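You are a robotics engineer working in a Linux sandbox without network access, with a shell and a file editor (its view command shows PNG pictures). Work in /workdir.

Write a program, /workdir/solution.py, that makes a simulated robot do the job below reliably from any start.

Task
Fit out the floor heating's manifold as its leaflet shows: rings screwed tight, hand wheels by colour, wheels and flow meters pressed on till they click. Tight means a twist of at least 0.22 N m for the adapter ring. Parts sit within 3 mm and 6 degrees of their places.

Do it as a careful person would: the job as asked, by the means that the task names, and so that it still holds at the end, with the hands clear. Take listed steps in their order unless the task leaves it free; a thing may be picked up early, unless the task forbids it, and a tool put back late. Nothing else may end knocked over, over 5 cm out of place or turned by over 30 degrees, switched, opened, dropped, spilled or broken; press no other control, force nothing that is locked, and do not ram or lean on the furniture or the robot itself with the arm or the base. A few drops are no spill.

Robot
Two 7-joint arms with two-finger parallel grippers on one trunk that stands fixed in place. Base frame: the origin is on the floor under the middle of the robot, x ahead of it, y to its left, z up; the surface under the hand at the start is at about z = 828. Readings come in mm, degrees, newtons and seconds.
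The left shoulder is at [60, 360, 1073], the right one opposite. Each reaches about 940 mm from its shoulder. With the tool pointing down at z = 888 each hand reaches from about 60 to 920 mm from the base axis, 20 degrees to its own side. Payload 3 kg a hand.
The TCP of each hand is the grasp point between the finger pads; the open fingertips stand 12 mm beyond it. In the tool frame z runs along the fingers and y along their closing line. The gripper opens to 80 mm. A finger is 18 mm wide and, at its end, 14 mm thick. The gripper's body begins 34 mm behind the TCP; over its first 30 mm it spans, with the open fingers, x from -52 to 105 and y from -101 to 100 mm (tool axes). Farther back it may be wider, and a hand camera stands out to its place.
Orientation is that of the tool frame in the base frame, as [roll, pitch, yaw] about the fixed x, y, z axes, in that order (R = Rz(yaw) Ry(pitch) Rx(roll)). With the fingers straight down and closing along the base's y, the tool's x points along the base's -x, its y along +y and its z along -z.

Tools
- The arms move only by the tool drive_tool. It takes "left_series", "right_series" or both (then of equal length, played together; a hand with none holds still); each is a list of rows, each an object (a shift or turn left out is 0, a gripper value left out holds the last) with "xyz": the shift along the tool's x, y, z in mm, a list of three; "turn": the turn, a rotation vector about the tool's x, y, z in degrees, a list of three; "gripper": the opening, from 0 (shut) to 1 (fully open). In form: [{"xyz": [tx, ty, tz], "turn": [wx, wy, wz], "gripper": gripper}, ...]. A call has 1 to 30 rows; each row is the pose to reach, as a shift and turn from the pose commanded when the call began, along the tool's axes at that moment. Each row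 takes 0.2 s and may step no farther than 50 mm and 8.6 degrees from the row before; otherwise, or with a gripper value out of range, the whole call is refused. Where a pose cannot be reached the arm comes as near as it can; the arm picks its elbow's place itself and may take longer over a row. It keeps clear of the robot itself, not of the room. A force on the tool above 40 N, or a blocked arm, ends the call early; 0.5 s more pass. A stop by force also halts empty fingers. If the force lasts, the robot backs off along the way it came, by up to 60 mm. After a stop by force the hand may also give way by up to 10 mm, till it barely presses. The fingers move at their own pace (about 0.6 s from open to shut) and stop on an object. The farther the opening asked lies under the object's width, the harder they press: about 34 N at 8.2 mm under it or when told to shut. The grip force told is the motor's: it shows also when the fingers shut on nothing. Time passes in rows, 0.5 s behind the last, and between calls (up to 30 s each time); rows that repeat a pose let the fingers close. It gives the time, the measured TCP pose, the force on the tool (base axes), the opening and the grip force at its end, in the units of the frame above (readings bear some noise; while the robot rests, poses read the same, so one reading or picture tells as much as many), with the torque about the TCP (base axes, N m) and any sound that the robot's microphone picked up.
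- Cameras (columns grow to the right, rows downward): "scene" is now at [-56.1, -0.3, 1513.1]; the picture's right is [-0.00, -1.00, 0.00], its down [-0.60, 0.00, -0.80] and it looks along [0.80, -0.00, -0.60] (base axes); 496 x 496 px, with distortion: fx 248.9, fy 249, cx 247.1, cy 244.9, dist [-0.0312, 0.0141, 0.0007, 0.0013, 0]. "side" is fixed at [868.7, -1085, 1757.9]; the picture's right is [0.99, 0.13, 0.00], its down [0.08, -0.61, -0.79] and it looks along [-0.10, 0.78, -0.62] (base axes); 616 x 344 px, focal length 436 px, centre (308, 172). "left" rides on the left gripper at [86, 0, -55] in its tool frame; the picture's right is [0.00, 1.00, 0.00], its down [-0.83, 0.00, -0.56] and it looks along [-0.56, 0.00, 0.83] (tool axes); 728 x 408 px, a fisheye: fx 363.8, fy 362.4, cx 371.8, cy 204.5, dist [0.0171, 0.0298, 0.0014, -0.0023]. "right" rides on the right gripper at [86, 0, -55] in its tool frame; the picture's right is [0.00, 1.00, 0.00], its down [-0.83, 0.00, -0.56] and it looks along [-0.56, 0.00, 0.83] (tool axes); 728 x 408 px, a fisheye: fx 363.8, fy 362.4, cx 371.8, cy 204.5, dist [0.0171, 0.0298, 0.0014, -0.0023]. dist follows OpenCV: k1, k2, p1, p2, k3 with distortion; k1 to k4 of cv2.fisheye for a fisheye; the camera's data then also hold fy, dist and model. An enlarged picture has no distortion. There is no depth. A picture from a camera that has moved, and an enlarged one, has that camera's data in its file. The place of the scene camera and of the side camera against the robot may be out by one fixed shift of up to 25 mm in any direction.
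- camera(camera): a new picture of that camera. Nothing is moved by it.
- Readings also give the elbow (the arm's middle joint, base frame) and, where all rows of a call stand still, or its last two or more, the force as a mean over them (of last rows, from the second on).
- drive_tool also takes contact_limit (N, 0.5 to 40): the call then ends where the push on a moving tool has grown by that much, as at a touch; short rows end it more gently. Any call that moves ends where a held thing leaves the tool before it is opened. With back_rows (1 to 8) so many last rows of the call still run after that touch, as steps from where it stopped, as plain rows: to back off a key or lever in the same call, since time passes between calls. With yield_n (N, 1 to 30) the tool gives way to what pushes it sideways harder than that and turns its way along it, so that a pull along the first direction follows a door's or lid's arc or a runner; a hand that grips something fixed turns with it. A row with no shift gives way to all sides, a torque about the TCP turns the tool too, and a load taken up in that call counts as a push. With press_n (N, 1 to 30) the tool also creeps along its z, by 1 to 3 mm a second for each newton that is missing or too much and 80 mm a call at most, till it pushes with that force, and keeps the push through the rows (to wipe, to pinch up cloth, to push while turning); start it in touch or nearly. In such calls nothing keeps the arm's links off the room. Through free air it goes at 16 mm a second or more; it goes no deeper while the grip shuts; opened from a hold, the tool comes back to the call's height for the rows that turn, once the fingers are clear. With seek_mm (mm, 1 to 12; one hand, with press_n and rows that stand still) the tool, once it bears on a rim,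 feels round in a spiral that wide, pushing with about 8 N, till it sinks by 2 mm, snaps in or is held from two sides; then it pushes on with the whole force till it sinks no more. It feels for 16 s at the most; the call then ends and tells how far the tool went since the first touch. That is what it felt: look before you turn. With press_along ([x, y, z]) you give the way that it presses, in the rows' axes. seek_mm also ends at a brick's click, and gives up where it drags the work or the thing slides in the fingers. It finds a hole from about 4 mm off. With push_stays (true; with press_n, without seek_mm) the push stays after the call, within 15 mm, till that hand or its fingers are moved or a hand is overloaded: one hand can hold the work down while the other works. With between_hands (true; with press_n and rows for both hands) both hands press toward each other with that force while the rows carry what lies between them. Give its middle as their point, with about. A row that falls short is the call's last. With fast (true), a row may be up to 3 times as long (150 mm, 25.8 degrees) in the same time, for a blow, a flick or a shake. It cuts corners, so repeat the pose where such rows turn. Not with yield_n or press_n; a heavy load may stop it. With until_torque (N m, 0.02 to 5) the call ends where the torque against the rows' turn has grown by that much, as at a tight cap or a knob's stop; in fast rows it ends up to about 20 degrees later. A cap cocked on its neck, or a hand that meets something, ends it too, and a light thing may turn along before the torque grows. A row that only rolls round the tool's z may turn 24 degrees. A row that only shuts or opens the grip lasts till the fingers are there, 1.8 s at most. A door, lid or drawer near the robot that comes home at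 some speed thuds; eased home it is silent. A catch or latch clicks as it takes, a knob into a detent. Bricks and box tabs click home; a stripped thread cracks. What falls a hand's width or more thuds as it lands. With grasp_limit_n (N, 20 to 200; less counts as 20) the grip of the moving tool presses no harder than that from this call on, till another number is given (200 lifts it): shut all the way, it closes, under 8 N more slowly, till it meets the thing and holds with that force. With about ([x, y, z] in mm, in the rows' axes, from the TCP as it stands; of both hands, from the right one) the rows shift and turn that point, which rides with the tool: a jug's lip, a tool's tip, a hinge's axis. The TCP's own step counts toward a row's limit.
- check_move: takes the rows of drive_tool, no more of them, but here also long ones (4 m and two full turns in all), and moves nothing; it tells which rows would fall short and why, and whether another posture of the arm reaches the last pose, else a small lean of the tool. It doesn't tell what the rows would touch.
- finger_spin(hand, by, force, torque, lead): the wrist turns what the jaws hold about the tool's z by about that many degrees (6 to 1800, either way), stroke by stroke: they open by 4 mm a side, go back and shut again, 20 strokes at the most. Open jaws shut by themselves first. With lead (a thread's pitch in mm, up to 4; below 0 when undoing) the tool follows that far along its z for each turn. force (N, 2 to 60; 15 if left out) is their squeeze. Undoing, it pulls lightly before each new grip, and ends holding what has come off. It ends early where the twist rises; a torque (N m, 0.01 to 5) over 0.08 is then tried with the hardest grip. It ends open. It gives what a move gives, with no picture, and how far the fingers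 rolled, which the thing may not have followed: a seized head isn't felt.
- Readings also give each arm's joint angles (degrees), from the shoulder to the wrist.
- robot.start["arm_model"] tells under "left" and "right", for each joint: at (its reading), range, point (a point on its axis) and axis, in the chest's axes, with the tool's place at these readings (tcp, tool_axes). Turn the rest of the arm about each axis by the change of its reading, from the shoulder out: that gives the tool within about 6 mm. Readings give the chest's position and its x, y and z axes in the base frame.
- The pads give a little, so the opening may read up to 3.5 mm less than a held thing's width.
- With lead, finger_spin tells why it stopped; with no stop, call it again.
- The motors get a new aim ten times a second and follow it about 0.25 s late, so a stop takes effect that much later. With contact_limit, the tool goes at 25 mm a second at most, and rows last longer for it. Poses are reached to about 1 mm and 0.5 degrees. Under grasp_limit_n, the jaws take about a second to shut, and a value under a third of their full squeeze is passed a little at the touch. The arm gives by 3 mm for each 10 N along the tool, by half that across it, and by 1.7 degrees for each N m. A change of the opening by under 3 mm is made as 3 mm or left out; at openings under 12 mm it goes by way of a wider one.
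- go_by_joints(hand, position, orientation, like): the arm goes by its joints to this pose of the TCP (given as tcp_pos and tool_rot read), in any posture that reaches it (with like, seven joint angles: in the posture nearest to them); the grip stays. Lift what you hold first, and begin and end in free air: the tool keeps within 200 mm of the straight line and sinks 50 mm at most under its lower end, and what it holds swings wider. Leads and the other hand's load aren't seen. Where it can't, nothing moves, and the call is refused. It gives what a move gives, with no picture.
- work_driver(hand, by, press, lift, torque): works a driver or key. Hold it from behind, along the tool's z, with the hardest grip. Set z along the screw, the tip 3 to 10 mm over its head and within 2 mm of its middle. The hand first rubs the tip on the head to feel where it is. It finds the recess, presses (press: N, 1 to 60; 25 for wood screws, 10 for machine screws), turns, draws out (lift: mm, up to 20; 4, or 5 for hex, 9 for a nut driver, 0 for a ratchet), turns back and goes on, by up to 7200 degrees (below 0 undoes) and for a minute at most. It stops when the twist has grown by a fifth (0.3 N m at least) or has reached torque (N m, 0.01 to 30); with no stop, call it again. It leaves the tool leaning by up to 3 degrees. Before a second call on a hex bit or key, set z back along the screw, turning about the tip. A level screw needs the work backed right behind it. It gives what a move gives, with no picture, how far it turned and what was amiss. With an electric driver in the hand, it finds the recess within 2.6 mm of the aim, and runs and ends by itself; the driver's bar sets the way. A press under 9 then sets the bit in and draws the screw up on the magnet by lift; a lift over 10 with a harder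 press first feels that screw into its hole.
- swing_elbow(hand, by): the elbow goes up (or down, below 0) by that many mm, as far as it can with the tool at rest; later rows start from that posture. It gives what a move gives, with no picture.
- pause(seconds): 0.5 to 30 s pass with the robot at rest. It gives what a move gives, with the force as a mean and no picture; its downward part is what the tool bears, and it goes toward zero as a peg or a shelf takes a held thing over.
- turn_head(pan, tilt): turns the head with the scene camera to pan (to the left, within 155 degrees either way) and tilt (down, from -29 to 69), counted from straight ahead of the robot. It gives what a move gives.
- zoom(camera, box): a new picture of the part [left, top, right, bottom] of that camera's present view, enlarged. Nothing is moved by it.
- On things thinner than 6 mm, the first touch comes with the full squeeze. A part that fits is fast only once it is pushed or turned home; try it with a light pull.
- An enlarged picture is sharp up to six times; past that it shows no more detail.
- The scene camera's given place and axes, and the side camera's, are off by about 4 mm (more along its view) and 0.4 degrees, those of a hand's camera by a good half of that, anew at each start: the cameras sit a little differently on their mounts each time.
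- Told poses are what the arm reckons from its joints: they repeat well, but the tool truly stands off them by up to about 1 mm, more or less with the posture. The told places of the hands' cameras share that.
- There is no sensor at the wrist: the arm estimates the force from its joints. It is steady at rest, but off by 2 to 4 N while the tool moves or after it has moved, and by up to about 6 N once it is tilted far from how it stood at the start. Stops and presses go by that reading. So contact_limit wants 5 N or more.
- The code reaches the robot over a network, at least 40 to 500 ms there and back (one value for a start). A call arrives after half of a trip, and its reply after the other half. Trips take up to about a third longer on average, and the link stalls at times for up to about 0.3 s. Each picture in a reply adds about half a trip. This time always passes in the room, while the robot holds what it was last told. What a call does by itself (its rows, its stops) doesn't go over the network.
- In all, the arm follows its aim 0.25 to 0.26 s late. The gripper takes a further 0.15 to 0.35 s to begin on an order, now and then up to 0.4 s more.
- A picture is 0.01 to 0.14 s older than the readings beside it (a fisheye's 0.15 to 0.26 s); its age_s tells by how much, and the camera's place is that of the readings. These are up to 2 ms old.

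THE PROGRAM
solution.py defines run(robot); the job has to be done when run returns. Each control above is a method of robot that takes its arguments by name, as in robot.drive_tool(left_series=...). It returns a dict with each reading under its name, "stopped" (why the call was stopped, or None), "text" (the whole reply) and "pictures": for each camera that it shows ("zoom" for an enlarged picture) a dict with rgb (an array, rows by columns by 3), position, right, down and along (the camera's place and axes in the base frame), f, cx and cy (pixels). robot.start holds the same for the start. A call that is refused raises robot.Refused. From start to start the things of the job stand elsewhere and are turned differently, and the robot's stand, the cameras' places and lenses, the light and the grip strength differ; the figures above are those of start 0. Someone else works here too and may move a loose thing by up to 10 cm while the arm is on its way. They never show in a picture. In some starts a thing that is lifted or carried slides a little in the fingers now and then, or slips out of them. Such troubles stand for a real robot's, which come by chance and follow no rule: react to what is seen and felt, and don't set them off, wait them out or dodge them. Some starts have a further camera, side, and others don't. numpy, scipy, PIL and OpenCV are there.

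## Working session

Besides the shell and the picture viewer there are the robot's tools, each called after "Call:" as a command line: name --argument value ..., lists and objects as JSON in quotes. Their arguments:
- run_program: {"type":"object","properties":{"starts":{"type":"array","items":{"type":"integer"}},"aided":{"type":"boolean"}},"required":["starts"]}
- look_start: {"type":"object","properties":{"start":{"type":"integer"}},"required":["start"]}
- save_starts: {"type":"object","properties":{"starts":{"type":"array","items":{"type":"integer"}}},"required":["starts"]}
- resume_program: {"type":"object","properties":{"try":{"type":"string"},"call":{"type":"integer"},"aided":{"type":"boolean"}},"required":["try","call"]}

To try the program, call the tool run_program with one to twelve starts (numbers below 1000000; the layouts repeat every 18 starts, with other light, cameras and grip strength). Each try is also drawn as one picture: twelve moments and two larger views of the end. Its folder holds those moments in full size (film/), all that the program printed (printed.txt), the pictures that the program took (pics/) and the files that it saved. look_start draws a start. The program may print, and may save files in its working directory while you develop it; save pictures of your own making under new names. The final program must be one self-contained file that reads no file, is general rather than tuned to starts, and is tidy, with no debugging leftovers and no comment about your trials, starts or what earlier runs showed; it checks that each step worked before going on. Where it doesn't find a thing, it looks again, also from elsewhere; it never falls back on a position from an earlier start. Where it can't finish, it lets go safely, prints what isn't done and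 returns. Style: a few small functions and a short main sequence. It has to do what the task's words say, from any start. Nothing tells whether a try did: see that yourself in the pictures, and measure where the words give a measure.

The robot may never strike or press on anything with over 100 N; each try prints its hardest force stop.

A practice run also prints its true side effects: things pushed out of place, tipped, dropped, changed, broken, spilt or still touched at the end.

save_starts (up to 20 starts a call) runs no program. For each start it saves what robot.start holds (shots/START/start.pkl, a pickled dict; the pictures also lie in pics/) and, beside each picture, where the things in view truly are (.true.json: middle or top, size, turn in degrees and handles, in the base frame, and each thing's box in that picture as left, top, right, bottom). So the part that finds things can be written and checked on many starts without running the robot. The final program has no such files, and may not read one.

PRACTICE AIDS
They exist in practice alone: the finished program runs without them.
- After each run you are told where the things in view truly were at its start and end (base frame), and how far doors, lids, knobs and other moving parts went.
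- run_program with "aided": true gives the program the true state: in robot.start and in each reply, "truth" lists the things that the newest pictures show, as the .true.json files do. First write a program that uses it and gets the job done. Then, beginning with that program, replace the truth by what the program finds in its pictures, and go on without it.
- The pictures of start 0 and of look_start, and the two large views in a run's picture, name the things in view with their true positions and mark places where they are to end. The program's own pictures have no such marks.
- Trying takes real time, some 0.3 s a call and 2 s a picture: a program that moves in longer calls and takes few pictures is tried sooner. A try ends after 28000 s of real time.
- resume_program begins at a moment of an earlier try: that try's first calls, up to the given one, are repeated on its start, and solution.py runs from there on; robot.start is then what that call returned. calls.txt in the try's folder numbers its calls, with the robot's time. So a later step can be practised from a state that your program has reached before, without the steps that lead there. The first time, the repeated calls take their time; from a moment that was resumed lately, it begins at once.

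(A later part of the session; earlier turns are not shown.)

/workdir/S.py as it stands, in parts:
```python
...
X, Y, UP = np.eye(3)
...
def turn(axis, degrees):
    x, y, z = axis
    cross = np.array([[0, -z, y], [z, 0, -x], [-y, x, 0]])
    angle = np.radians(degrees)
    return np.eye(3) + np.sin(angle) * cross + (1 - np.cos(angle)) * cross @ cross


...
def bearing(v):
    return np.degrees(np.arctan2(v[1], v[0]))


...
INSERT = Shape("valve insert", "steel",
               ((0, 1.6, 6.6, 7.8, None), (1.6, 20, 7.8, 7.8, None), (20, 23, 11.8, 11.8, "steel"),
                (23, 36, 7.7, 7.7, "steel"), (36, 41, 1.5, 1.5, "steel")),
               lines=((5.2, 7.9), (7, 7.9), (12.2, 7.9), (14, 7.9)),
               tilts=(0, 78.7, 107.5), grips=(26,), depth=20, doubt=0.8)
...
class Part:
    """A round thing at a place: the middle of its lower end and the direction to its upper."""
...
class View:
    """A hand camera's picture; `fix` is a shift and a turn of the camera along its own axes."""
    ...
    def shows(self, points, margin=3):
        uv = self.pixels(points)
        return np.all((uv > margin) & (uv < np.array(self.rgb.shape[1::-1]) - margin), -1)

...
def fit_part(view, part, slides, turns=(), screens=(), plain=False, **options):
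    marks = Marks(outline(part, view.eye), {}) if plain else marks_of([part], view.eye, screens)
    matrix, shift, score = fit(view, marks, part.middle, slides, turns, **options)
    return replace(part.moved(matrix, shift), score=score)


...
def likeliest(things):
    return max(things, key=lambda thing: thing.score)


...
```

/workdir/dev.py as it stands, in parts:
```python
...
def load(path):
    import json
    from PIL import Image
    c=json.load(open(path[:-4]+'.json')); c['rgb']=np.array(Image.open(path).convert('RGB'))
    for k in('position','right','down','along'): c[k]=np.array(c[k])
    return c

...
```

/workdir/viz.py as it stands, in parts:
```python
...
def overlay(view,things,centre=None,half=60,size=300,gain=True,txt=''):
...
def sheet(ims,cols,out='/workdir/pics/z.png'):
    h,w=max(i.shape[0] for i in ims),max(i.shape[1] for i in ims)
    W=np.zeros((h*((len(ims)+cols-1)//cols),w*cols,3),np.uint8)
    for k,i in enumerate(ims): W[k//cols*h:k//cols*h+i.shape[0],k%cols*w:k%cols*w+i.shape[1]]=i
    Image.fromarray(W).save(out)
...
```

```bash
cd /workdir && cat src/6_job.py; cat log.py viz.py ed.py build.py
```

```text
# --------------------------------------------------------------------------------- the room

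class Bench:
    """What is known of the things on the counter, and how the hands get about among them."""
    NEAR, FAR = 135.0, 225.0  # distances from which the manifold and a tray are looked at

    def __init__(self, robot):
        self.left, self.right = self.arms = Arm(robot, "left"), Arm(robot, "right")
        self.fixtures, self.manifold, self.trays = [], None, {}
        self.loose = {arm: [] for arm in self.arms}
        self.supplies = {self.left: (INSERT, RING), self.right: (*WHEELS.values(), METER)}
        self.colours = ()

    def blocks(self):
        blocks = self.fixtures + (manifold_blocks(self.manifold) if self.manifold else [])
        blocks += sum(map(tray_blocks, self.trays.values()), [])
        return np.array(blocks + sum(map(part_blocks, sum(self.loose.values(), [])), []))

    def floor_at(self, point):
        return COUNTER + Tray.FLOOR * any(tray.holds(point) for tray in self.trays.values())

    def choose(self, arm, options, purpose):
        option = cheapest(arm, options, self.blocks())
        if option is None:
            raise Trouble(f"the {arm.side} hand finds no room to {purpose}")
        arm.aim = option.pose
        return option

    def park(self, arm):
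        if np.linalg.norm(arm.pose.origin - arm.park.origin) > 10:
            arm.follow(free_way(arm, arm.park, self.blocks()))

    def travel(self, arm, goal, width=None):
        self.park(self.right if arm is self.left else self.left)
        arm.follow(free_way(arm, goal, self.blocks()), width)

    def view(self, arm, point, distance, heading=0.0):
        pose = self.choose(arm, viewpoints(point, distance, heading), "look").pose
        self.travel(arm, pose, None if arm.held else Arm.OPEN)
        return arm.look()

    def search(self, arm, guess):
        """Find the manifold or a tray, looking from other places if need be."""
        for shift in (0 * X, 130 * Y, -130 * Y, -110 * X, 110 * X):
            view = self.view(arm, guess.origin + shift + 20 * UP, self.FAR)
            stand = find_stand(view, guess.shifted(shift), (150, 150))
            if stand.score > 1.1:
                return stand
        raise Trouble(f"the {guess.name} is nowhere to be seen")

    def view_manifold(self, arm, heading=0.0, station=None):
        """Look at the manifold from nearby, and note where it is now."""
        across = 0 if station is None else 0.6 * Manifold.ACROSS[station]
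        for again in (0, 1, 2):
            view = self.view(arm, self.manifold.place(0, across, 70), self.NEAR + 20 * again, heading)
            seen = refit_stand(view, self.manifold, 8)
            if seen.score > 1.0:
                self.manifold = refit_stand(view, seen, 2)
                return view
            self.manifold = self.search(arm, self.manifold)
        raise Trouble("the manifold cannot be made out")

    def view_tray(self, arm):
        for _ in range(3):
            view = self.view(arm, self.trays[arm].origin, self.FAR)
            seen = refit_stand(view, self.trays[arm], 9)
            if seen.score > 1.1:
                self.trays[arm] = seen
                return view
            self.trays[arm] = self.search(arm, self.trays[arm])
        raise Trouble(f"the {self.trays[arm].name} cannot be made out")

    def calibrate(self, arm):
        """Learn how the hand's camera sits, from three sides of the manifold."""
        for sides in ((55, -55), (35, -35), (70, -20)):
            views = [self.view_manifold(arm)]
            views += [self.view(arm, self.manifold.place(0, 0, 70), self.NEAR, side) for side in sides]
            fix, misfit = camera_fix(views, self.manifold)
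            if misfit < 0.45:
                arm.fix = fix
                self.manifold = refit_stand(views[0], self.manifold)
                return views[0]
        raise Trouble(f"the {arm.side} camera's views do not agree")

    def get_bearings(self):
        self.fixtures = [block(0 * X, X, (3000, 3000), COUNTER, margin=2)]
        for arm in self.arms:
            arm.go(arm.park)
        self.manifold = self.search(self.left, Manifold(np.array([720, 0, COUNTER]), np.eye(3)))
        self.fixtures += blocks_behind(self.manifold)
        for arm, name, y in ((self.right, "white tray", -325), (self.left, "green tray", 320)):
            self.colours = collar_colours(self.calibrate(arm), self.manifold)
            guess = Tray(self.manifold.origin + [-20, y, 0], np.eye(3), name=name)
            self.trays[arm] = self.search(arm, guess)
            self.fixtures += blocks_behind(self.trays[arm])
        self.fixtures += leaflet_blocks(find_leaflet(self.view_tray(self.left), self.trays[self.left]))

    def missing(self, shape):
        wanted = 1 if shape in WHEELS.values() else 4
        return wanted - sum(fitted is shape for fitted, _ in self.manifold.fitted)

    def note_parts(self, arm, view, centre, reach):
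        """Add the loose parts that a picture shows to those that are known."""
        known, cups = self.loose[arm], self.trays[arm].cups()
        taken = np.array(self.fixtures + manifold_blocks(self.manifold))
        for shape in filter(self.missing, self.supplies[arm]):
            for part in find_parts(view, shape, centre, reach, self.floor_at, cups, self.missing(shape) + 2):
                if (part.score > shape.doubt
                        and gaps(np.array([[*part.middle, 4]]), taken).min() > 0
                        and sum(other.shape is shape for other in known) < self.missing(shape)
                        and all(np.linalg.norm(other.middle - part.middle) > 13 for other in known)):
                    known.append(part)

    def survey(self, arm, shape):
        """The loose parts of a shape: in their tray, or else anywhere about it."""
        view = self.view_tray(arm)
        self.loose[arm] = []
        self.note_parts(arm, view, self.trays[arm].origin, (112, 140))
        inward = -np.sign(arm.chain.shoulder[1]) * Y
        for shift, heading in ((-50 * X, 25), (170 * inward, 0), (-130 * inward, 0), (80 * X, -25),
                               (330 * inward - 50 * X, 0), (0 * X, None)):
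            found = [part for part in self.loose[arm] if part.shape is shape]
            if found or heading is None:
                return found
            centre = self.trays[arm].origin + shift
            self.note_parts(arm, self.view(arm, centre, self.FAR, heading), centre, (130, 170))


# --------------------------------------------------------------------------------- the work

class Fitter(Bench):
    """Takes the parts from their trays and puts them on the manifold."""

    def grasps_for(self, arm, parts, station):
        """Grasps with which a part can also be brought to its seat, the cost of that included."""
        blocks, seatings, grasps = self.blocks(), {}, []
        for grasp in sum(map(slanted_grasps, parts), []):
            key = tuple(np.round([*grasp.held.axis * 20, *grasp.held.foot / 4]))
            if key not in seatings:
                seat = self.manifold.seat(grasp.held.shape, station)
                seatings[key] = cheapest(arm, placements(grasp, seat), blocks)
            if seatings[key]:
                grasps.append(replace(grasp, cost=grasp.cost + seatings[key].cost))
        return grasps

    def fetch(self, arm, shape, station):
        """Pick up a part for a station; one that lies awkwardly is first laid down anew."""
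        for _ in range(3):
            parts = self.survey(arm, shape)
            if not parts:
                raise Trouble(f"no {shape.name} is to be found")
            grasp = cheapest(arm, self.grasps_for(arm, parts, station), self.blocks())
            lying = sum((pinches(part) for part in parts if part.tilt > 30), [])
            pinch = cheapest(arm, lying, self.blocks(), grasp.cost - 10 if grasp else TOO_DEAR)
            if not (grasp or pinch):
                break
            self.pick(arm, pinch or grasp)
            if not pinch:
                return
            self.lay_down(arm)
        raise Trouble(f"no {shape.name} can be taken hold of")

    def pick(self, arm, grasp):
        """Look at the part once more from above, grip it and lift it."""
        planned, arm.aim = grasp.held.carried_by(grasp.pose), grasp.pose
        part = min(self.loose[arm], key=lambda part: np.linalg.norm(part.middle - planned.middle))
        screens = [other for other in self.loose[arm] if other is not part] + self.trays[arm].cups()
        self.travel(arm, grasp.pose.shifted(HOVER * UP), Arm.OPEN)
        seen = refit_part(arm.look(), part, 4, screens)
        if seen.score < 0.8 * part.shape.doubt or np.linalg.norm(seen.foot - part.foot) > 5:
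            raise Trouble(f"the {part.shape.name} is no longer where it was")
        matrix = turn(UP, bearing(seen.axis) - bearing(part.axis))
        pose = grasp.pose.moved(matrix, seen.foot - matrix @ part.foot)
        arm.come_down(pose, 45, grasp.opening)
        arm.set_jaws(0)
        if abs(arm.width + 0.7 - grasp.span) > 3:
            arm.release(grasp.opening)
            raise Trouble(f"the fingers have not got the {part.shape.name}")
        arm.held, arm.grasp, arm.attempts_left = grasp.held, grasp, 2
        self.loose[arm].remove(part)
        arm.go(pose.shifted(HOVER * UP))

    def spots(self, arm, tilt):
        """Places in its tray where the held part could rest, those with most room first."""
        shape, tray, spots = arm.held.shape, self.trays[arm], []
        blocks = self.blocks()
        blocks = blocks[blocks[:, TOP] > COUNTER + Tray.FLOOR + 2]
        for x, y, turned in grid((-50, 50, 5), (-90, 90, 7), (-30, 30, 3) if tilt else (0, 0, 1)):
            point = tray.place(x, y, Tray.FLOOR)
            axis = turn(UP, bearing(arm.chain.shoulder - point) + turned) @ turn(Y, tilt) @ UP
            part = Part(shape, point - shape.height / 2 * axis * FLAT + shape.sag(tilt) * UP, axis)
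            spots.append(replace(part, score=gaps(part_balls(part), blocks).min()))
        return sorted(spots, key=lambda part: -part.score)[:20]

    def lay_down(self, arm):
        """Put the held part into its tray where it is easy to take again."""
        arm.check_load(self.view(arm, self.trays[arm].origin, self.NEAR + 30))
        blocks, options = self.blocks(), []
        for tilt in arm.held.shape.tilts[:2]:
            if abs(tilt_of(-arm.held.axis) - tilt) < STEEPEST:
                for spot in self.spots(arm, tilt):
                    later = cheapest(arm, slanted_grasps(spot), blocks)
                    dear = later.cost if later else TOO_DEAR / 2
                    options += [replace(way, cost=dear) for way in placements(arm.grasp, spot)]
        pose = self.choose(arm, options, f"lay the {arm.held.shape.name} down").pose
        self.travel(arm, pose.shifted(HOVER * UP))
        arm.go(pose.shifted(15 * UP))
        arm.feel_to(pose.shifted(-2 * UP), 5)
        arm.let_go()

    def seating(self, arm, station):
        """The pose of the hand at which the held part rests on its seat."""
        seat = self.manifold.seat(arm.held.shape, station)
        rest = replace(seat, foot=seat.at(seat.shape.proud))
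        return self.choose(arm, placements(arm.grasp, rest), f"fit the {seat.shape.name}").pose

    def check_aim(self, arm, station):
        """A last look that the part has not slid; and, if no click will tell, at the spigot."""
        view, shape = arm.look(), arm.held.shape
        if arm.check_load(view) > 2.2:
            raise Trouble(f"the {shape.name} has slid in the fingers")
        screens = [arm.held.carried_by(arm.pose), *self.manifold.parts()[8:]]
        spigot = self.manifold.seat(SPIGOT, station)
        if not shape.clicks and refit_part(view, spigot, 2.5, screens).score < 1:
            raise Trouble(f"there is no spigot under the {shape.name}")

    def put_in(self, arm, station):
        """Lower the held part into its seat, feeling for the opening if it meets the rim."""
        shape, heading = arm.held.shape, np.clip(self.seating(arm, station).heading, -45, 45)
        if arm.check_load(self.view_manifold(arm, heading, station)) > 7:
            arm.attempts_left = 0
            raise Trouble(f"the {shape.name} sits badly in the fingers")
        pose, arm.clicked = self.seating(arm, station), False
        self.travel(arm, pose.shifted(HOVER * UP))
        arm.go_exactly(pose.shifted((shape.depth + 7) * UP))
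        self.check_aim(arm, station)
        touched = arm.feel_to(pose.shifted(-7 * UP))
        if touched and arm.pose.origin[2] - pose.origin[2] > shape.depth / 2:
            down = -arm.pose.axes[2]
            arm.drive([{"xyz": [0, 0, 0]}] * 2, press_n=10, seek_mm=4, press_along=down.tolist())
        if not touched or arm.pose.origin[2] - pose.origin[2] > shape.depth / 2:
            raise Trouble(f"the {shape.name} does not find its seat")

    def confirm(self, arm, shape, station):
        """See that a part is on its seat, and note it as fitted."""
        others, before = self.manifold.parts(), self.manifold.fitted
        self.manifold.fitted += ((shape, station),)
        view = self.view_manifold(arm, 0, station)
        seat = self.manifold.seat(shape, station)
        seat = replace(seat, foot=seat.at(0 if shape.clicks else shape.proud))
        screens = [part for part in others if np.linalg.norm((part.foot - seat.foot) * FLAT) > 20]
        seen = fit_part(view, seat, [3 * X, 3 * Y], screens=screens)
        if seen.score < 0.7 * shape.doubt or np.linalg.norm(seen.foot - seat.foot) > 3:
            self.manifold.fitted = before
            raise Trouble(f"the {shape.name} is not seen in its place")

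    def fit(self, shape, station):
        arm = self.left if shape in self.supplies[self.left] else self.right
        if arm.held and not arm.attempts_left:
            self.lay_down(arm)
        if not arm.held:
            self.fetch(arm, shape, station)
        arm.attempts_left -= 1
        self.put_in(arm, station)
        if shape.clicks:
            arm.press_home()
        arm.let_go()
        self.confirm(arm, shape, station)

    def best_arm(self, options, purpose):
        """The arm that has the cheapest of its options, the nearer one being preferred."""
        def cost(arm):
            option = cheapest(arm, options(arm), self.blocks())
            if option is None:
                return np.inf
            return option.cost + np.linalg.norm(option.pose.origin - arm.chain.shoulder) / 20

        arm = min(self.arms, key=cost)
        self.choose(arm, options(arm), purpose)
        return arm

    def screw_tight(self, station):
        """Run a ring down in strokes, with a grip that slips at well over the twist wanted."""
        def grips(arm):
            return ring_grips(arm, self.manifold.seat(RING, station), self.blocks())

        arm = self.best_arm(grips, "screw the ring")
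        self.view_manifold(arm, 0, station)
        grip, tight = self.choose(arm, grips(arm), "screw the ring"), False
        self.travel(arm, grip.pose.shifted(HOVER * UP), grip.opening)
        arm.come_down(grip.pose, 25)
        for stroke in range(24):
            arm.regrip(grip.pose.heading + 45, grip.opening, 30)
            if abs(arm.width - grip.span) > 3:
                raise Trouble("the fingers have not got the ring")
            if stroke >= 13 and not tight:
                tight = arm.drive(arm.circling(42, 6), until_torque=0.3)["stopped"]
                continue
            arm.drive(arm.circling(90, 23, LEAD / 4 * (stroke < 10)), fast=True)
            if tight:
                return arm.let_go(grip.opening)
        raise Trouble("the ring does not come tight")

    def bring_near(self, home):
        """If the back row is hard to reach, draw the manifold a little nearer by its front bar."""
        if all(np.linalg.norm((spigot.foot - arm.chain.shoulder) * FLAT) < 890
               for spigot in self.manifold.parts()[:4] for arm in self.arms):
            return
        arm = self.best_arm(lambda _: hooks(self.manifold), "draw the manifold near")
        for tries_left in (2, 1, 0):
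            self.view_manifold(arm)
            back, pull = -self.manifold.axes[:, 0], 42 - np.linalg.norm(self.manifold.origin - home)
            if pull < 8 or not tries_left:
                return
            pose = self.choose(arm, hooks(self.manifold), "draw the manifold near").pose
            self.travel(arm, pose.shifted(HOVER * UP), Arm.OPEN)
            arm.come_down(pose, HOVER)
            arm.feel_to(pose.shifted((pull + 15) * back + 10 * UP), 30)
            arm.shift(-12 * back)
            self.manifold = self.manifold.shifted(max(pose.origin[0] - arm.pose.origin[0], 0) * back)
            arm.go(arm.pose.shifted(HOVER * UP))

    def persist(self, step, *arguments):
        """Do a step; after a mishap get the hands clear and try it again."""
        for tries_left in reversed(range(9)):
            try:
                return step(*arguments)
            except Trouble:
                for arm in self.arms:
                    with suppress(Trouble):
                        arm.get_clear()
                if not tries_left:
                    raise

    def steps(self):
        """The leaflet's steps in their order: a name, a method and its arguments."""
        def fitting(shape, station):
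            return f"{shape.name} at station {station + 1}", self.fit, shape, station

        return [*(fitting(shape, k) for shape in (INSERT, RING) for k in (3, 2, 1, 0)),
                *((f"tightening at station {k + 1}", self.screw_tight, k) for k in range(4)),
                *(fitting(WHEELS[colour], k) for k, colour in enumerate(self.colours)),
                *(fitting(METER, k) for k in range(4))]

    def clear_away(self):
        """Lay down whatever is still held, and take the hands away."""
        for arm in self.arms:
            with suppress(Trouble):
                if arm.held:
                    self.persist(self.lay_down, arm)
            with suppress(Trouble):
                self.park(arm)


def run(robot):
    job, todo = Fitter(robot), [("the whole job",)]
    try:
        job.persist(job.get_bearings)
        todo = job.steps()
        with suppress(Trouble):
            job.persist(job.bring_near, job.manifold.origin)
        while todo:
            job.persist(*todo[0][1:])
            todo.pop(0)
    except Trouble as trouble:
        print(f"Stopped, because {trouble}. Not done: {', '.join(step[0] for step in todo)}.")
    job.clear_away()
# ---- dev logging
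import time as _t, traceback as _tb, pickle as _pk, os as _os, sys as _sys, json as _js
np.set_printoptions(precision=1, suppress=True, linewidth=200)
_LOG = open("log.txt", "w"); _S = dict(n=0, clock=0, depth=0)
def _log(*a): print(f"[{_S['n']:4d} {_S['clock']:4.0f}]" + "  " * _S['depth'], *a, file=_LOG, flush=True)
def _d(x):
    if isinstance(x, Option): return f"<opt {x.cost:.1f} at {x.pose.origin} h{x.pose.heading:.0f} lean{x.pose.lean:.0f} span{x.span:.0f}+{x.slack:.0f}>"
    if isinstance(x, Part): return f"<{x.shape.name} {x.foot} t{x.tilt:.0f} b{bearing(x.axis):.0f} s{x.score:.2f}>"
    if isinstance(x, Pose): return f"<{x.origin} y{bearing(x.axes[:,0]):.1f} s{x.score:.2f}>"
    if isinstance(x, Arm): return x.side
    if isinstance(x, Shape): return x.name
    if isinstance(x, View): return "view"
    if isinstance(x, (list, tuple)): return "[" + " ".join(map(_d, x[:6])) + "]"
    if isinstance(x, float): return f"{x:.2f}"
    return str(x)[:60]
def _wrap(cls, name, after=None, before=True):
    if not hasattr(cls, name): return
    f = getattr(cls, name)
    def g(self, *a, **k):
        if before: _log(name, *map(_d, a)); _S['depth'] += 1
        try: r = f(self, *a, **k)
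        except Trouble as e:
            if not getattr(e, 'told', 0): e.told = 1; _log("TROUBLE", e); print("TROUBLE", _S['n'], name, str(e)[:150])
            raise
        finally: _S['depth'] -= before
        if after: _log(" =" if before else name, after(self, r, *a))
        return r
    g.__name__ = name
    setattr(cls, name, g)
for _n in "fit pick lay_down put_in screw_tight bring_near".split(): _wrap(Fitter, _n)
_wrap(Arm, "press_home", lambda s, r: f"{s.pose.origin} F{s.force}", False)
for _n in "fetch confirm get_bearings".split(): _wrap(Fitter, _n, None, False)
_wrap(Arm, "get_clear", None, False)
_wrap(Bench, "view_manifold", lambda s, r, *a: _d(s.manifold), False)
_wrap(Bench, "search", lambda s, r, *a: _d(r), False)
_wrap(Bench, "calibrate", lambda s, r, a: f"{a.fix}", False)
_wrap(Bench, "survey", lambda s, r, a, sh: " ".join(f"{p.shape.name[:3]}{p.foot[:2].round()}t{p.tilt:.0f}:{p.score:.2f}" for p in s.loose[a]), False)
_wrap(Arm, "feel_to", lambda s, r, g, *a: f"{r} miss {s.pose.origin - g.origin} F{s.force}", False)
_wrap(Arm, "set_jaws", lambda s, r, *a: f"{float(a[0]):.0f} w{s.width} F{s.force}", False)
_fit_part, _choose, _persist = fit_part, Bench.choose, Fitter.persist
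def fit_part(view, part, *a, **k):
    r = _fit_part(view, part, *a, **k)
    who = _sys._getframe(1).f_code.co_name
    if who == "refit_part": who = _sys._getframe(2).f_code.co_name
    if who in ("pick", "confirm", "check_aim"): _log(f"see/{who} d{r.middle - part.middle} turn {np.linalg.norm(swing(part.axis, r.axis)):.1f} s{r.score:.2f}")
    return r
_refit_held = refit_held
def refit_held(view, part, y):
    r = _refit_held(view, part, y)
    _log(f"see/held d{r.middle - part.middle} foot{r.foot - part.foot} turn {swing(part.axis, r.axis) @ y:.1f} s{r.score:.2f}")
    return r
def _ch(s, arm, o, purpose):
    r = _choose(s, arm, o, purpose)
    if purpose != "look": _log("choose", purpose, _d(r))
    return r
Bench.choose = _ch
_SHAPES = {s.name: s for s in (INSERT, RING, METER, *WHEELS.values())}
def _save(job):
    m = job.manifold; st = lambda p: (p.origin, p.axes)
    plain = {k: v for k, v in vars(job).items() if k not in ('left', 'right', 'arms', 'manifold', 'trays', 'loose', 'supplies', 'strays')}
    _pk.dump(dict(step=_S['step'], n=_S['n'], plain=plain, m=st(m), fitted=[(s.name, k) for s, k in m.fitted], start=_S['start'],
                  trays={a.side: (*st(t), t.name) for a, t in job.trays.items()}, fix={a.side: a.fix for a in job.arms}), open(f"ck_{_S['n']}.pkl", "wb"))
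def _load(job, c):
    vars(job).update(c['plain'])
    job.manifold = Manifold(*c['m'], fitted=tuple((_SHAPES[n], k) for n, k in c['fitted']))
    for a in job.arms:
        a.fix = c['fix'][a.side]; o, ax, col = c['trays'][a.side]; job.trays[a] = Tray(o, ax, name=col)
def _per(job, step, *a):
    if _sys._getframe(1).f_code.co_name != 'run': return _persist(job, step, *a)
    _S['step'] = _S.get('step', 0) + 1; c = _S.get('ck')
    if c and _S['step'] == 1: _load(job, c)
    if c and _S['step'] <= c['step']: return
    if _S['step'] > _S.get('until', 99): raise SystemExit
    _persist(job, step, *a); _save(job); _log("-- done step", _S['step'])
Fitter.persist = _per
class _Robot:
    def __init__(s, r): s._r = r; s.start = _S['start']; s.start.update({k: v for k, v in r.start.items() if k != 'pictures'}); s.Refused = r.Refused
    def __getattr__(s, name):
        def call(**k):
            r = getattr(s._r, name)(**k); _S['n'] += 1; _S['clock'] = r.get('clock', _S['clock'])
            h = k.get('hand') or ('left' if 'left_series' in k else 'right')
            extra = [l for l in r['text'].split('\n') if not l.startswith(('left_', 'right_', 'chest', 'head pan', 'clock', 'left joints', 'right joints', 'stopped', 'stops so'))]
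            odd = r['stopped'] and 'contact_limit' not in k
            who = {_sys._getframe(i).f_code.co_name for i in (3, 4, 5)}
            if name != 'camera' and (extra or odd or name == 'finger_spin' or 'seek_mm' in k or 'press_home' in who or ('bring_near' in who and ('shift' in who or 'feel_to' in who)) or 'until_torque' in k):
                _log("*", name, r[h + '_tcp_pos'], r[h + '_tool_rot'], 'F', r[h + '_force'], 'M', r[h + '_moment'], 'w', r[h + '_width'], 'g', r[h + '_grip_force'], (r['stopped'] or '')[-130:], extra)
            return r
        return call
_run = run
def run(robot):
    t = _t.time(); _S['start'] = {k: v for k, v in robot.start.items() if k != 'pictures'}
    opt = _js.load(open('/workdir/opt.json'))
    _S['until'] = opt.get('until', 99)
    if robot.start['clock'] > 0:
        _S['ck'] = c = _pk.load(open('/workdir/runs/' + opt['ck'], 'rb')); _S['start'] = dict(c['start']); _S['n'] = c['n']
    try: _run(_Robot(robot))
    except SystemExit: pass
    except Exception: _log(_tb.format_exc()); print("CRASH", _tb.format_exc()[-400:])
    print("real", round(_t.time() - t), "cpu", round(_t.process_time()), "sim", _S['clock'])
import build; build.build('S.py')
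from S import *
from dev import load
from sel import pics
import json,time
from PIL import Image
def truth(n): return json.load(open(f'/workdir/data/{n}/truth.json'))
def overlay(view,things,centre=None,half=60,size=300,gain=True,txt=''):
    im=view.rgb.copy()
    if centre is None: u0,v0,k=0,0,size/728; W,H=size,int(408*k)
    else:
        u,v=view.pixels(np.array(centre,float)); r=half*view.picture['f']/np.linalg.norm(centre-view.eye); k=size/(2*r); u0,v0=u-r,v-r; W=H=size
    im=cv2.warpAffine(im,np.array([[k,0,-k*u0],[0,k,-k*v0]]),(W,H),flags=cv2.INTER_CUBIC)
    im=(np.clip(im,0,1)**(.7 if gain else 1)*255).astype(np.uint8)
    for t in things:
        P=outline(t,view.eye)[:,:3] if isinstance(t,Part) else t
        for a,b in (view.pixels(P)-[u0,v0])*k:
            if 0<=a<W and 0<=b<H: cv2.circle(im,(int(a*16),int(b*16)),12,(0,255,255),-1,cv2.LINE_AA,4)
    for i,l in enumerate(txt.split('\n')): cv2.putText(im,l,(3,12+12*i),0,.4,(255,255,0))
    return im
def sheet(ims,cols,out='/workdir/pics/z.png'):
    h,w=max(i.shape[0] for i in ims),max(i.shape[1] for i in ims)
    W=np.zeros((h*((len(ims)+cols-1)//cols),w*cols,3),np.uint8)
    for k,i in enumerate(ims): W[k//cols*h:k//cols*h+i.shape[0],k%cols*w:k%cols*w+i.shape[1]]=i
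    Image.fromarray(W).save(out)
np.set_printoptions(precision=2,suppress=True,linewidth=170)
import pickle
FIX=pickle.load(open('/workdir/fix.pkl','rb'))
def cview(n,k):
    f=pics(n)[k]; return View(load(f),FIX[n,'L' if 'left' in f else 'R'][:6])
import glob
def picmap(run):
    calls=[int(l.split()[0]) for l in open(f'/workdir/runs/{run}/calls.txt') if 'camera' in l]
    fs=sorted([f for f in glob.glob(f'/workdir/runs/{run}/pics/*.png') if not f.split('/')[-1].startswith('000')],key=lambda f:int(f.split('/')[-1].split('_')[0]))
    return dict(zip(calls[::-1],fs[::-1]))
def crops(run,calls,box=(250,130,500,330),cols=4,w=400,gamma=1):
    m=picmap(run); ims=[]
    for c in calls:
        im=Image.open(m[c]).convert('RGB').crop(box); im=np.array(im.resize((w,int(w*im.height/im.width)),Image.BICUBIC))
        im=((im/255)**gamma*255).astype(np.uint8)
        cv2.putText(im,str(c),(3,14),0,.5,(255,255,0)); ims.append(im)
    sheet(ims,cols)
def ckfix(run):
    f=sorted(glob.glob(f'/workdir/runs/{run}/ck_*.pkl'))[0]; return pickle.load(open(f,'rb'))
def rview(run,call,_c={}):
    if run not in _c: _c[run]=(picmap(run),ckfix(run))
    m,c=_c[run]; f=m[call]; return View(load(f),c['fix']['left' if 'left' in f else 'right'])
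def hand_of(view):
    p=view.picture; cam=np.array([p['right'],p['down'],p['along']],float).T
    mount=np.array([[0,1,0],[-0.829,0,-0.559],[-0.559,0,0.829]]).T
    ax=Rotation.from_matrix(cam@mount.T).as_matrix(); return Pose(np.array(p['position'])-ax@[86,0,-55],ax)
def hview(run,call,width):
    v=rview(run,call); h=hand_of(v)
    for sign,o in itertools.product((-1,1),(PAD,FINGER)):
        v.hide(np.array([h.place(x,sign*(width/2+y),z) for x in (-9.5,9.5) for y,z in o]))
    return v,h
def sub(p,*pairs):
    p='/workdir/'+p; s=open(p).read()
    for a,b in pairs:
        assert s.count(a)==1,(p,s.count(a),a)
        s=s.replace(a,b)
    open(p,'w').write(s)
def between(p,a,b,new):
    p='/workdir/'+p; s=open(p).read(); i=s.index(a); j=s.index(b,i) if b else len(s)
    open(p,'w').write(s[:i]+new+s[j:])
import glob,sys
def build(out='solution.py',extra=None,upto='9'):
    fs=[f for f in sorted(glob.glob('/workdir/src/[0-9]*.py')) if f.split('/')[-1][0]<=upto]
    s=''.join(open(f).read() for f in fs)
    if extra: s+='\n\n'+open(extra).read()
    open('/workdir/'+out,'w').write(s.rstrip('\n')+'\n')
if __name__=='__main__': build(*sys.argv[1:])
```

```bash
cd /workdir && cat exp.py; cat t27.py; ls runs | tail -30; cat sel.py dev.py
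```

```text
import pickle
def run(robot):
    job=Fitter(robot); L=job.left; rng=np.random.default_rng(int(robot.start['left_tcp_pos'][0]*10))
    job.fixtures=[block(0 * X, X, (3000, 3000), COUNTER, margin=2)]
    for arm in job.arms: arm.go(arm.park)
    job.manifold=job.search(L,Manifold(np.array([720,0,COUNTER]),np.eye(3)))
    job.calibrate(L)
    job.trays[L]=job.search(L,Tray(job.manifold.origin+[-20,320,0],np.eye(3),name='green tray'))
    job.fixtures+=blocks_behind(job.trays[L])+leaflet_blocks(find_leaflet(job.view_tray(L),job.trays[L]))
    D=[]; last={}
    cam=robot.camera
    def shot(kind,point,dist,heading=0):
        pose=job.choose(L,viewpoints(point,dist,heading),'look').pose; job.travel(L,pose,80)
        r=cam(camera='left'); p=dict(r['pictures']['left'])
        D.append(dict(kind=kind,pic=p,fix=L.fix,truth=r['truth'],hand=(L.pose.origin,L.pose.axes),tray=(job.trays[L].origin,job.trays[L].axes),m=(job.manifold.origin,job.manifold.axes),point=point))
        pickle.dump(D,open('lying.pkl','wb'))
        return [t for t in r['truth'] if 'insert' in t['name']]
    T=job.trays[L]
    for rnd in range(2):
        ins=shot('far',T.origin,225)
        for t in ins:
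            c=np.array(t['centre'],float); d=turn(UP,bearing(T.origin-c)+rng.uniform(-70,70))@X
            z=868 if t.get('tilt',0)<30 else 855
            a=Pose(c*FLAT-22*d+z*UP,tool_axes(0,15))
            try:
                job.travel(L,a.shifted(HOVER*UP),0); 
                if not L.feel_to(a,8): L.feel_to(a.shifted((42 if z>860 else 36)*d),12)
                L.go(L.pose.shifted(HOVER*UP))
            except Trouble as e: print(e); L.get_clear()
        ins=shot('far',T.origin,225); shot('far',T.origin-50*X,225,25)
        for t in ins:
            with suppress(Trouble): shot('near',np.array(t['centre'],float),120,rng.choice([0,0,-30,30]))
        print([(t['centre'],t.get('tilt'),t['yaw']) for t in ins])
from viz import *
import re
SH={s.name:s for s in (INSERT,RING,METER,*WHEELS.values())}
for R in ('022_start2','022_start7'):
    L=open(f'runs/{R}/log.txt').read().split('\n'); cks=sorted(int(f.split('_')[-1][:-4]) for f in glob.glob(f'runs/{R}/ck_*'))
    for i,l in enumerate(L):
        if ' fit ' in l and 'choose' not in l: name,st=re.search(r'fit (.*) (\d)$',l).groups()
        if 'view_manifold' in l:
            a=re.search(r'<\[(.*)\] y(\S+)',l); o=np.array(a[1].split(),float); yaw=float(a[2])
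        if 'see/check_load' in l and 'feel_to True' in L[i+1]:
            k=int(l[1:5]); c=pickle.load(open(f'runs/{R}/ck_{max(x for x in cks if x<k)}.pkl','rb'))
            M=Manifold(o,turn(UP,yaw),fitted=tuple((SH[n],s) for n,s in c['fitted'])); sh=SH[name]
            v,h=hview(R,k,{INSERT:14,RING:35,METER:16}.get(sh,41))
            load_=M.seat(sh,int(st)); load_=replace(load_,foot=load_.at(sh.proud+sh.depth+7))
            if sh not in (INSERT,METER,RING): continue
            t=M.seat(SOCKET if sh is METER else SPIGOT,int(st))
            sc=[load_]+[p for p in M.parts()[8:]]
            f=lambda d: fit_part(v,replace(t,foot=t.foot+d),[2*X,2*Y],screens=sc)
            s=f(0*X)
            print(k,name[:9],st,f'lean{h.lean:.0f} s{s.score:.2f}',(s.foot-t.foot)[:2],np.round([f(d).score for d in (12*X,-12*X,-25*X,15*Y,30*Y)],2))
015_start12
015_start13
015_start14
015_start15
015_start16
015_start17
015_start9
016_start6
017_start6
018_start6
019_start0
020_start0
021_start0
022_start2
022_start7
023_start2
023_start8
024_start0
025_start20
025_start22
026_start20
027_start20
028_start26
028_start32
029_start1
029_start10
029_start11
029_start15
029_start5
029_start7
import glob
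def pics(n): return sorted(f for f in glob.glob(f'/workdir/data/{n}/pics/*.png') if '/000_' not in f)
import numpy as np, time
from scipy.spatial.transform import Rotation as Rot

def rot_of(rpy): return Rot.from_euler('xyz', rpy, degrees=True).as_matrix()
def down(yaw=0., tilt=0., roll=0.):
    return Rot.from_euler('z', yaw, degrees=True).as_matrix() @ np.diag([-1.,1,-1]) @ Rot.from_euler('yx', [tilt, roll], degrees=True).as_matrix()
class H:
    def __init__(s, robot):
        s.robot=robot; s.last=dict(robot.start)
    def note(s,r):
        s.last.update({k:v for k,v in r.items()}); return r
    def pose(s,h): return np.array(s.last[h+'_tcp_pos'],float), rot_of(s.last[h+'_tool_rot'])
    def move(s,h,p,R=None,grip=None,step=40,**kw):
        p0,R0=s.pose(h)
        if R is None: R=R0
        d=R0.T@(np.array(p,float)-p0); w=Rot.from_matrix(R0.T@R).as_rotvec(degrees=True)
        n=int(max(1,np.ceil(np.linalg.norm(d)/step),np.ceil(np.linalg.norm(w)/8)))
        rows=[dict(xyz=list(d*k/n),turn=list(w*k/n)) for k in range(1,n+1)]
        if grip is not None:
            for r in rows: r['gripper']=grip
        return s.note(s.robot.drive_tool(**{h+'_series':rows},**kw))

def project(c, P):
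    P=np.asarray(P,float); d=P-np.asarray(c['position'])
    x,y,z=d@np.asarray(c['right']),d@np.asarray(c['down']),d@np.asarray(c['along'])
    k=c.get('dist'); fy=c.get('fy',c['f'])
    if c.get('model')=='fisheye':
        r=np.hypot(x,y)+1e-12; t=np.arctan2(r,z)
        s=t*(1+k[0]*t**2+k[1]*t**4+k[2]*t**6+k[3]*t**8)/r
        u,v=x*s,y*s
    else:
        u,v=x/z,y/z
        if k is not None:
            r2=u*u+v*v; g=1+k[0]*r2+k[1]*r2**2+k[4]*r2**3
            u,v=u*g+2*k[2]*u*v+k[3]*(r2+2*u*u), v*g+k[2]*(r2+2*v*v)+2*k[3]*u*v
    return np.stack([c['f']*u+c['cx'],fy*v+c['cy']],-1)
CAM=np.array([86.,0,-55]); AX=np.array([-0.5622,0,0.8269])
def view(h,hand,target,R,dist,half):
    p=np.array(target,float)-R@(CAM+dist*AX)
    h.move(hand,p,R)
    h.move(hand,p,R)
    c=h.robot.camera(camera=hand)['pictures'][hand]
    u,v=project(c,target); s=half/dist*c['f']
    return h.robot.zoom(camera=hand,box=[u-s,v-s,u+s,v+s])['pictures']['zoom']
def load(path):
    import json
    from PIL import Image
    c=json.load(open(path[:-4]+'.json')); c['rgb']=np.array(Image.open(path).convert('RGB'))
    for k in('position','right','down','along'): c[k]=np.array(c[k])
    return c

def show(tag,r,h):
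    extra=[l for l in r['text'].split('\n') if not l.startswith(('left_','right_','chest','head pan','clock','left joints','right joints','stopped in'))]
    print(f"{tag}: t={r.get('clock')} p={r[h+'_tcp_pos']} r={r[h+'_tool_rot']} F={r[h+'_force']} M={r[h+'_moment']} w={r[h+'_width']} g={r[h+'_grip_force']} stop={(r['stopped'] or '-').split(';')[0][-70:]}",extra or '')
    return r
def exact(h,hand,p,R=None,grip=None,n=3):
    r=h.move(hand,p,R,grip)
    for k in range(n):
        if np.linalg.norm(h.pose(hand)[0]-p)<.25: break
        r=h.move(hand,p,R)
    return r
def grip(h,hand,w,**kw):
    return h.note(h.robot.drive_tool(**{hand+'_series':[dict(gripper=w/80)]*2},**kw))
def still(h,hand,n=2,**kw):
    return h.note(h.robot.drive_tool(**{hand+'_series':[dict(xyz=[0,0,0])]*n},**kw))
def snap(h,hand,P,half):
    c=h.robot.camera(camera=hand)['pictures'][hand]
    u,v=project(c,P); s=half/np.linalg.norm(np.array(P)-c['position'])*c['f']
    s=min(s,203); v=min(max(v,s),407-s)
    return h.robot.zoom(camera=hand,box=[u-s,v-s,u+s,v+s])['pictures']['zoom']
def tru(r,name): return [(t['centre'],t['yaw'],t['tilt']) for t in r.get('truth',[]) if name in t['name']]
def near(h,hand,name,p):
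    c=[t for t in h.robot.camera(camera=hand)['truth'] if name in t['name']]
    return min(c,key=lambda t:np.linalg.norm(np.array(t['centre'])-p))
def pick(h,hand,name,p,dz,R,w,**kw):
    p=np.array(p,float)
    for k in range(4):
        h.move(hand,p+[0,0,dz+60],R,grip=w/80)
        q=np.array(near(h,hand,name,p)['centre'])
        if np.linalg.norm(q-p)>1.5: p=q; continue
        exact(h,hand,p+[0,0,dz],R)
        q=np.array(near(h,hand,name,p)['centre'])
        if np.linalg.norm(q-p)>1.5: h.move(hand,p+[0,0,dz+60],R); p=q; continue
        show('grip',grip(h,hand,0,**kw),hand); return p
```

```bash
cd /workdir && cat > t28.py <<'E'
from viz import *
ims=[]
for n in (1,5,7,10,11,15):
    D=pickle.load(open(f'runs/029_start{n}/lying.pkl','rb'))
    for i,d in enumerate(D):
        v=View(d['pic'],d['fix'])
        for t in d['truth']:
            if 'insert' in t['name'] and t.get('tilt',0)>20:
                c=np.array(t['centre'],float)
                if d['kind']=='near' and np.linalg.norm(c-d['point'])<3:
                    ims.append(overlay(v,[],c,36,200,txt=f"{n}/{i} t{t['tilt']} y{t['yaw']}"))
print(len(ims)); sheet(ims[:40],8)
print(D[-1]['truth'][:3])
E
python3 t28.py
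```

```text
33
[{'name': 'heating manifold', 'centre': [694.0, -83.0, 868.0], 'size': [316.0, 156.0, 80.0], 'yaw': -87.0, 'tilt': 0, 'foot_top_z': [828.0, 908.0]}, {'name': 'valve insert', 'centre': [730.0, 344.0, 853.0], 'size': [24.0, 24.0, 41.0], 'yaw': 71.0, 'tilt': 33, 'foot_top_z': [828.0, 877.0]}, {'name': 'valve insert', 'centre': [737.0, 125.0, 852.0], 'size': [24.0, 24.0, 41.0], 'yaw': 68.0, 'tilt': 0, 'foot_top_z': [832.0, 873.0]}]
```

View /workdir/pics/z.png

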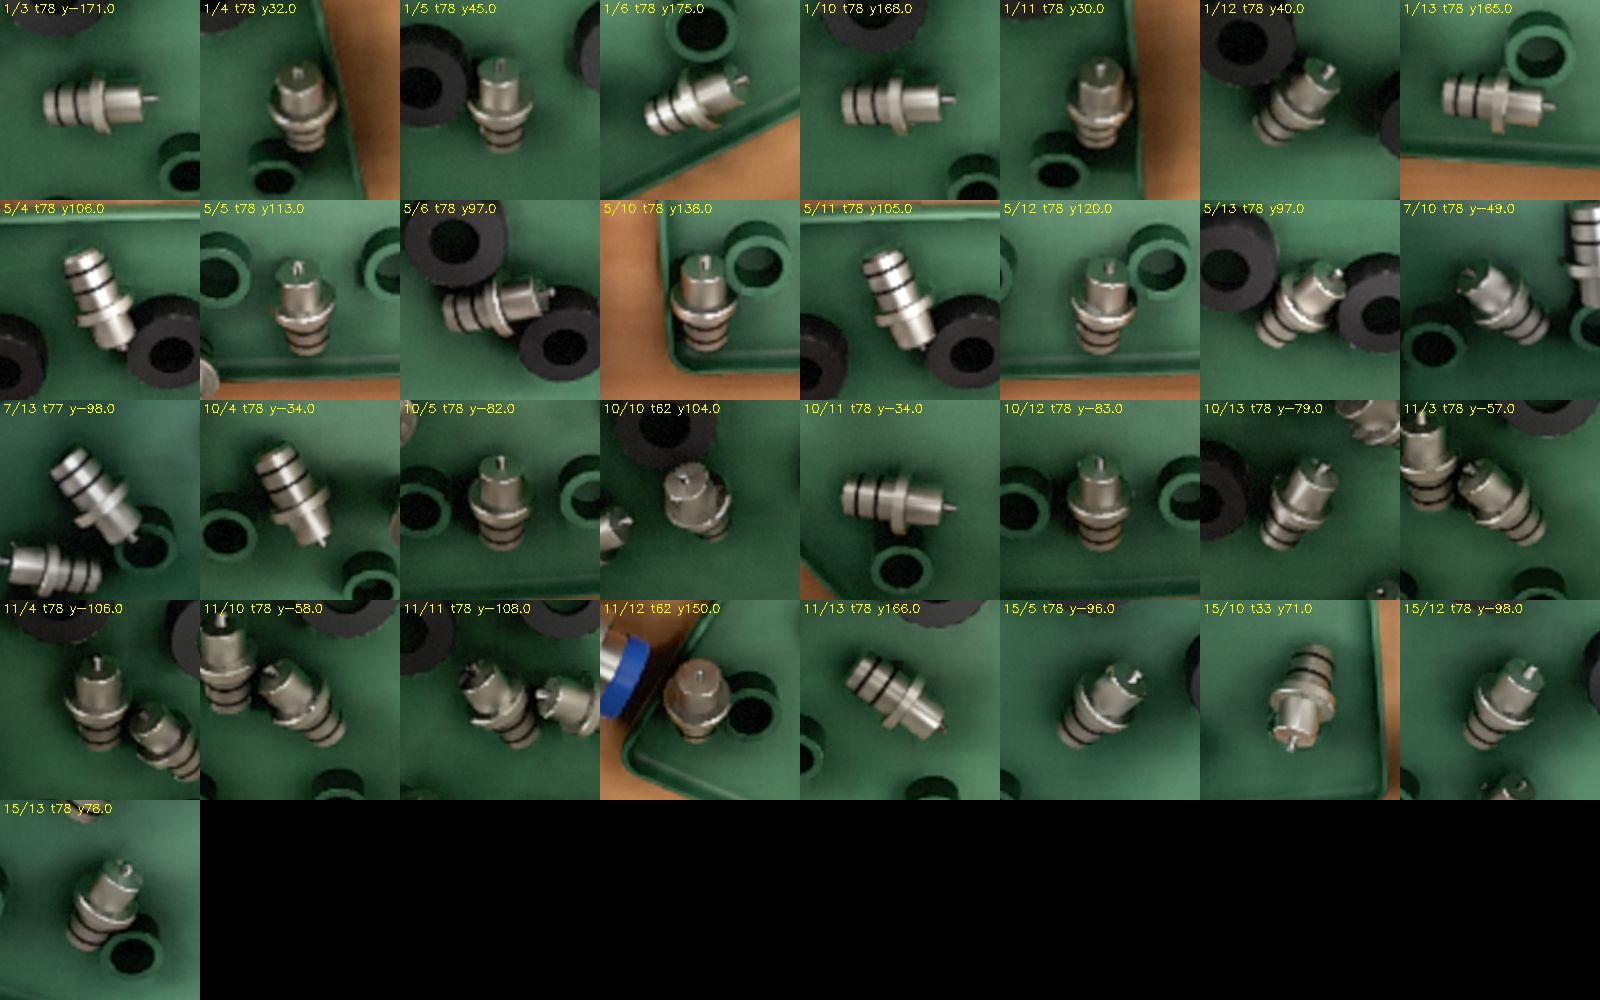

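```bash
cd /workdir && cat > t29.py <<'E'
from viz import *
NEW = replace(INSERT, bands=((0,1.6,6.6,7.8,'steel'),(1.6,20,7.8,7.8,'steel'),*INSERT.bands[2:]))
out=[]; ims=[]
for n in (1,5,7,10,11,15):
    D=pickle.load(open(f'runs/029_start{n}/lying.pkl','rb'))
    for i,d in enumerate(D):
        v=View(d['pic'],d['fix']); lab=[]
        for t in d['truth']:
            if 'insert' not in t['name']: continue
            c=np.array(t['centre'],float)
            if not v.shows(c,25): continue
            if t.get('tilt',0)<20: lab.append((c,t.get('tilt',0),None,0)); continue
            best=None
            for b in range(0,360,15):
                ax=turn(UP,b)@turn(Y,t['tilt']+.5)@UP
                p=fit_part(v,Part(NEW,c-20.5*ax,ax),[1.5*X,1.5*Y],[9*UP],plain=True,finest=.3)
                if best is None or p.score>best.score: best=p
            lab.append((c,t['tilt'],bearing(best.axis),best.score))
            if d['kind']=='far': ims.append(overlay(v,[best],c,36,160,txt=f"{n}/{i} t{t['tilt']} b{bearing(best.axis):.0f} s{best.score:.2f}\n{(best.middle-c).round(1)}"))
        out.append(dict(d,n=n,i=i,lab=lab))
pickle.dump(out,open('lying_all.pkl','wb'))
print(len(ims)); sheet(ims[:60],10)
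E
time python3 t29.py
```

```text
78
real	0m34.425s
user	0m33.892s
sys	0m0.403s
```

View /workdir/pics/z.png

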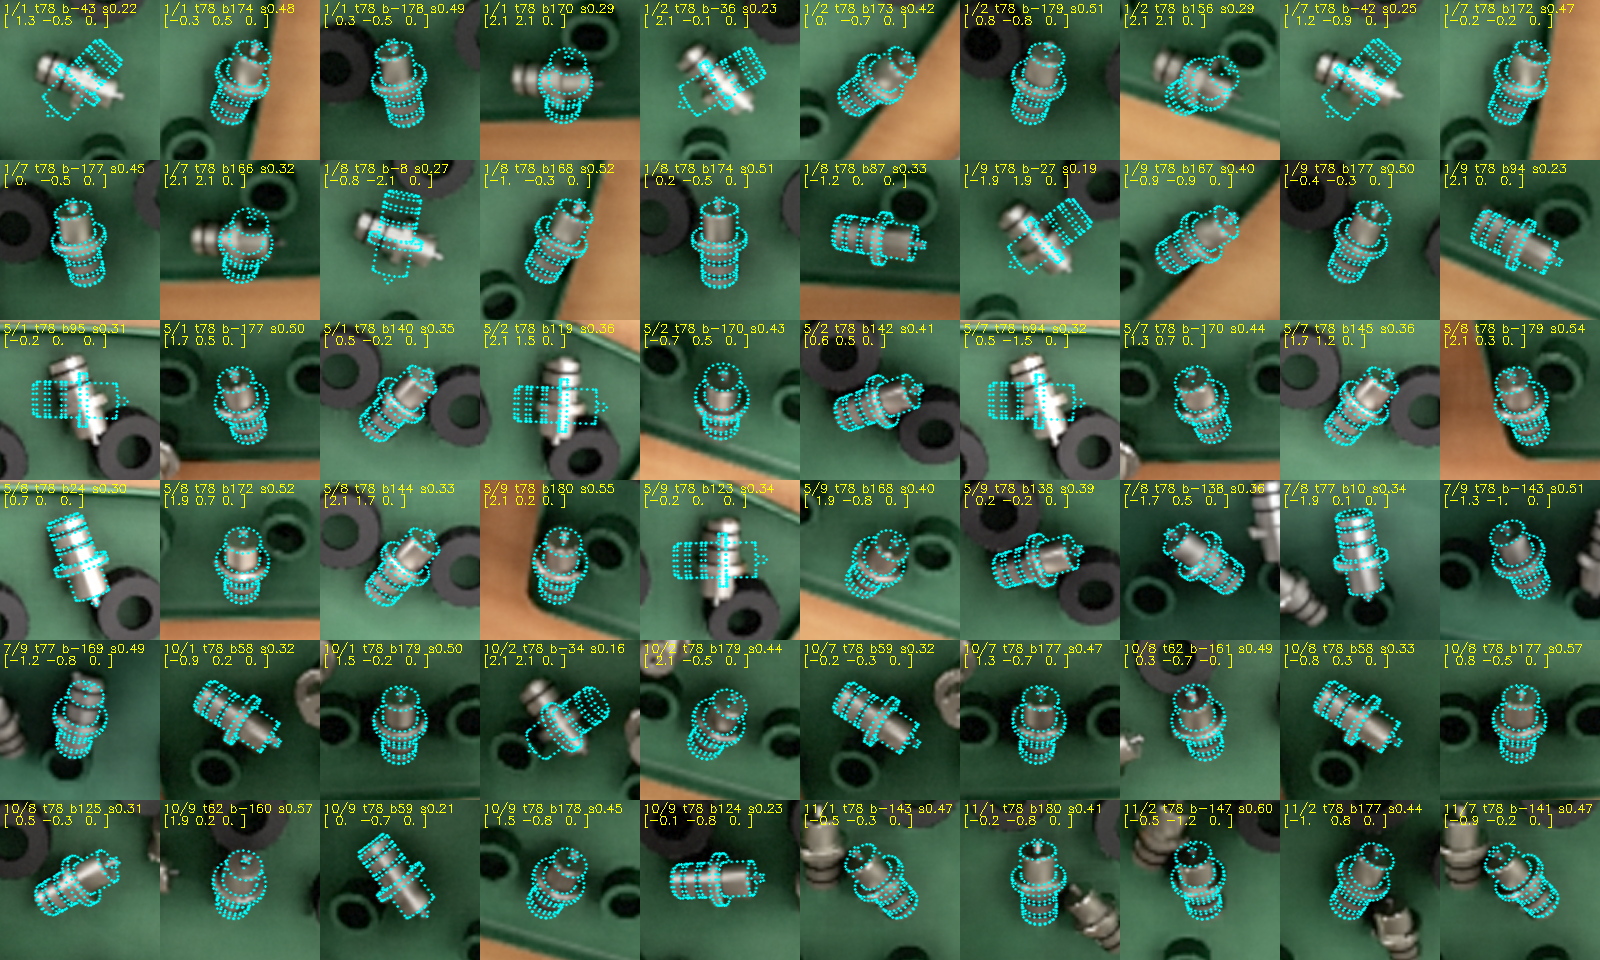

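```bash
cd /workdir && cat > t29.py <<'E'
from viz import *
NEW = replace(INSERT, bands=((0,1.6,6.6,7.8,'steel'),(1.6,20,7.8,7.8,'steel'),*INSERT.bands[2:]))
out=[]; ims=[]
for n in (1,5,7,10,11,15):
    D=pickle.load(open(f'runs/029_start{n}/lying.pkl','rb')); B={}
    for i,d in enumerate(D):
        v=View(d['pic'],d['fix'])
        for t in d['truth']:
            c=np.array(t['centre'],float)
            if 'insert' not in t['name'] or t.get('tilt',0)<20 or d['kind']!='near' or np.linalg.norm(c-d['point'])>3: continue
            S=[]
            for b in range(0,360,15):
                ax=turn(UP,b)@turn(Y,t['tilt']+.5)@UP
                S.append(fit_part(v,Part(NEW,c-20.5*ax,ax),[1.5*X,1.5*Y],[9*UP],finest=.3))
            best=likeliest(S); other=likeliest([p for p in S if p.axis@best.axis<.8])
            B[tuple(c)]=bearing(best.axis)
            ims.append(overlay(v,[best],c,36,200,txt=f"{n}/{i} t{t['tilt']} b{bearing(best.axis):.0f} s{best.score:.2f} o{other.score:.2f}\n{(best.middle-c).round(1)}"))
    for i,d in enumerate(D):
        lab=[]
        for t in d['truth']:
            c=np.array(t['centre'],float)
            if 'insert' in t['name']:
                k=[k for k in B if np.linalg.norm(c-k)<1.5]
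                lab.append((c,t.get('tilt',0),B[k[0]] if k else None))
        out.append(dict(d,n=n,i=i,lab=lab))
pickle.dump(out,open('lying_all.pkl','wb'))
print(len(ims)); sheet(ims[:60],8)
E
time python3 t29.py
```

```text
33
real	0m13.928s
user	0m13.499s
sys	0m0.228s
```

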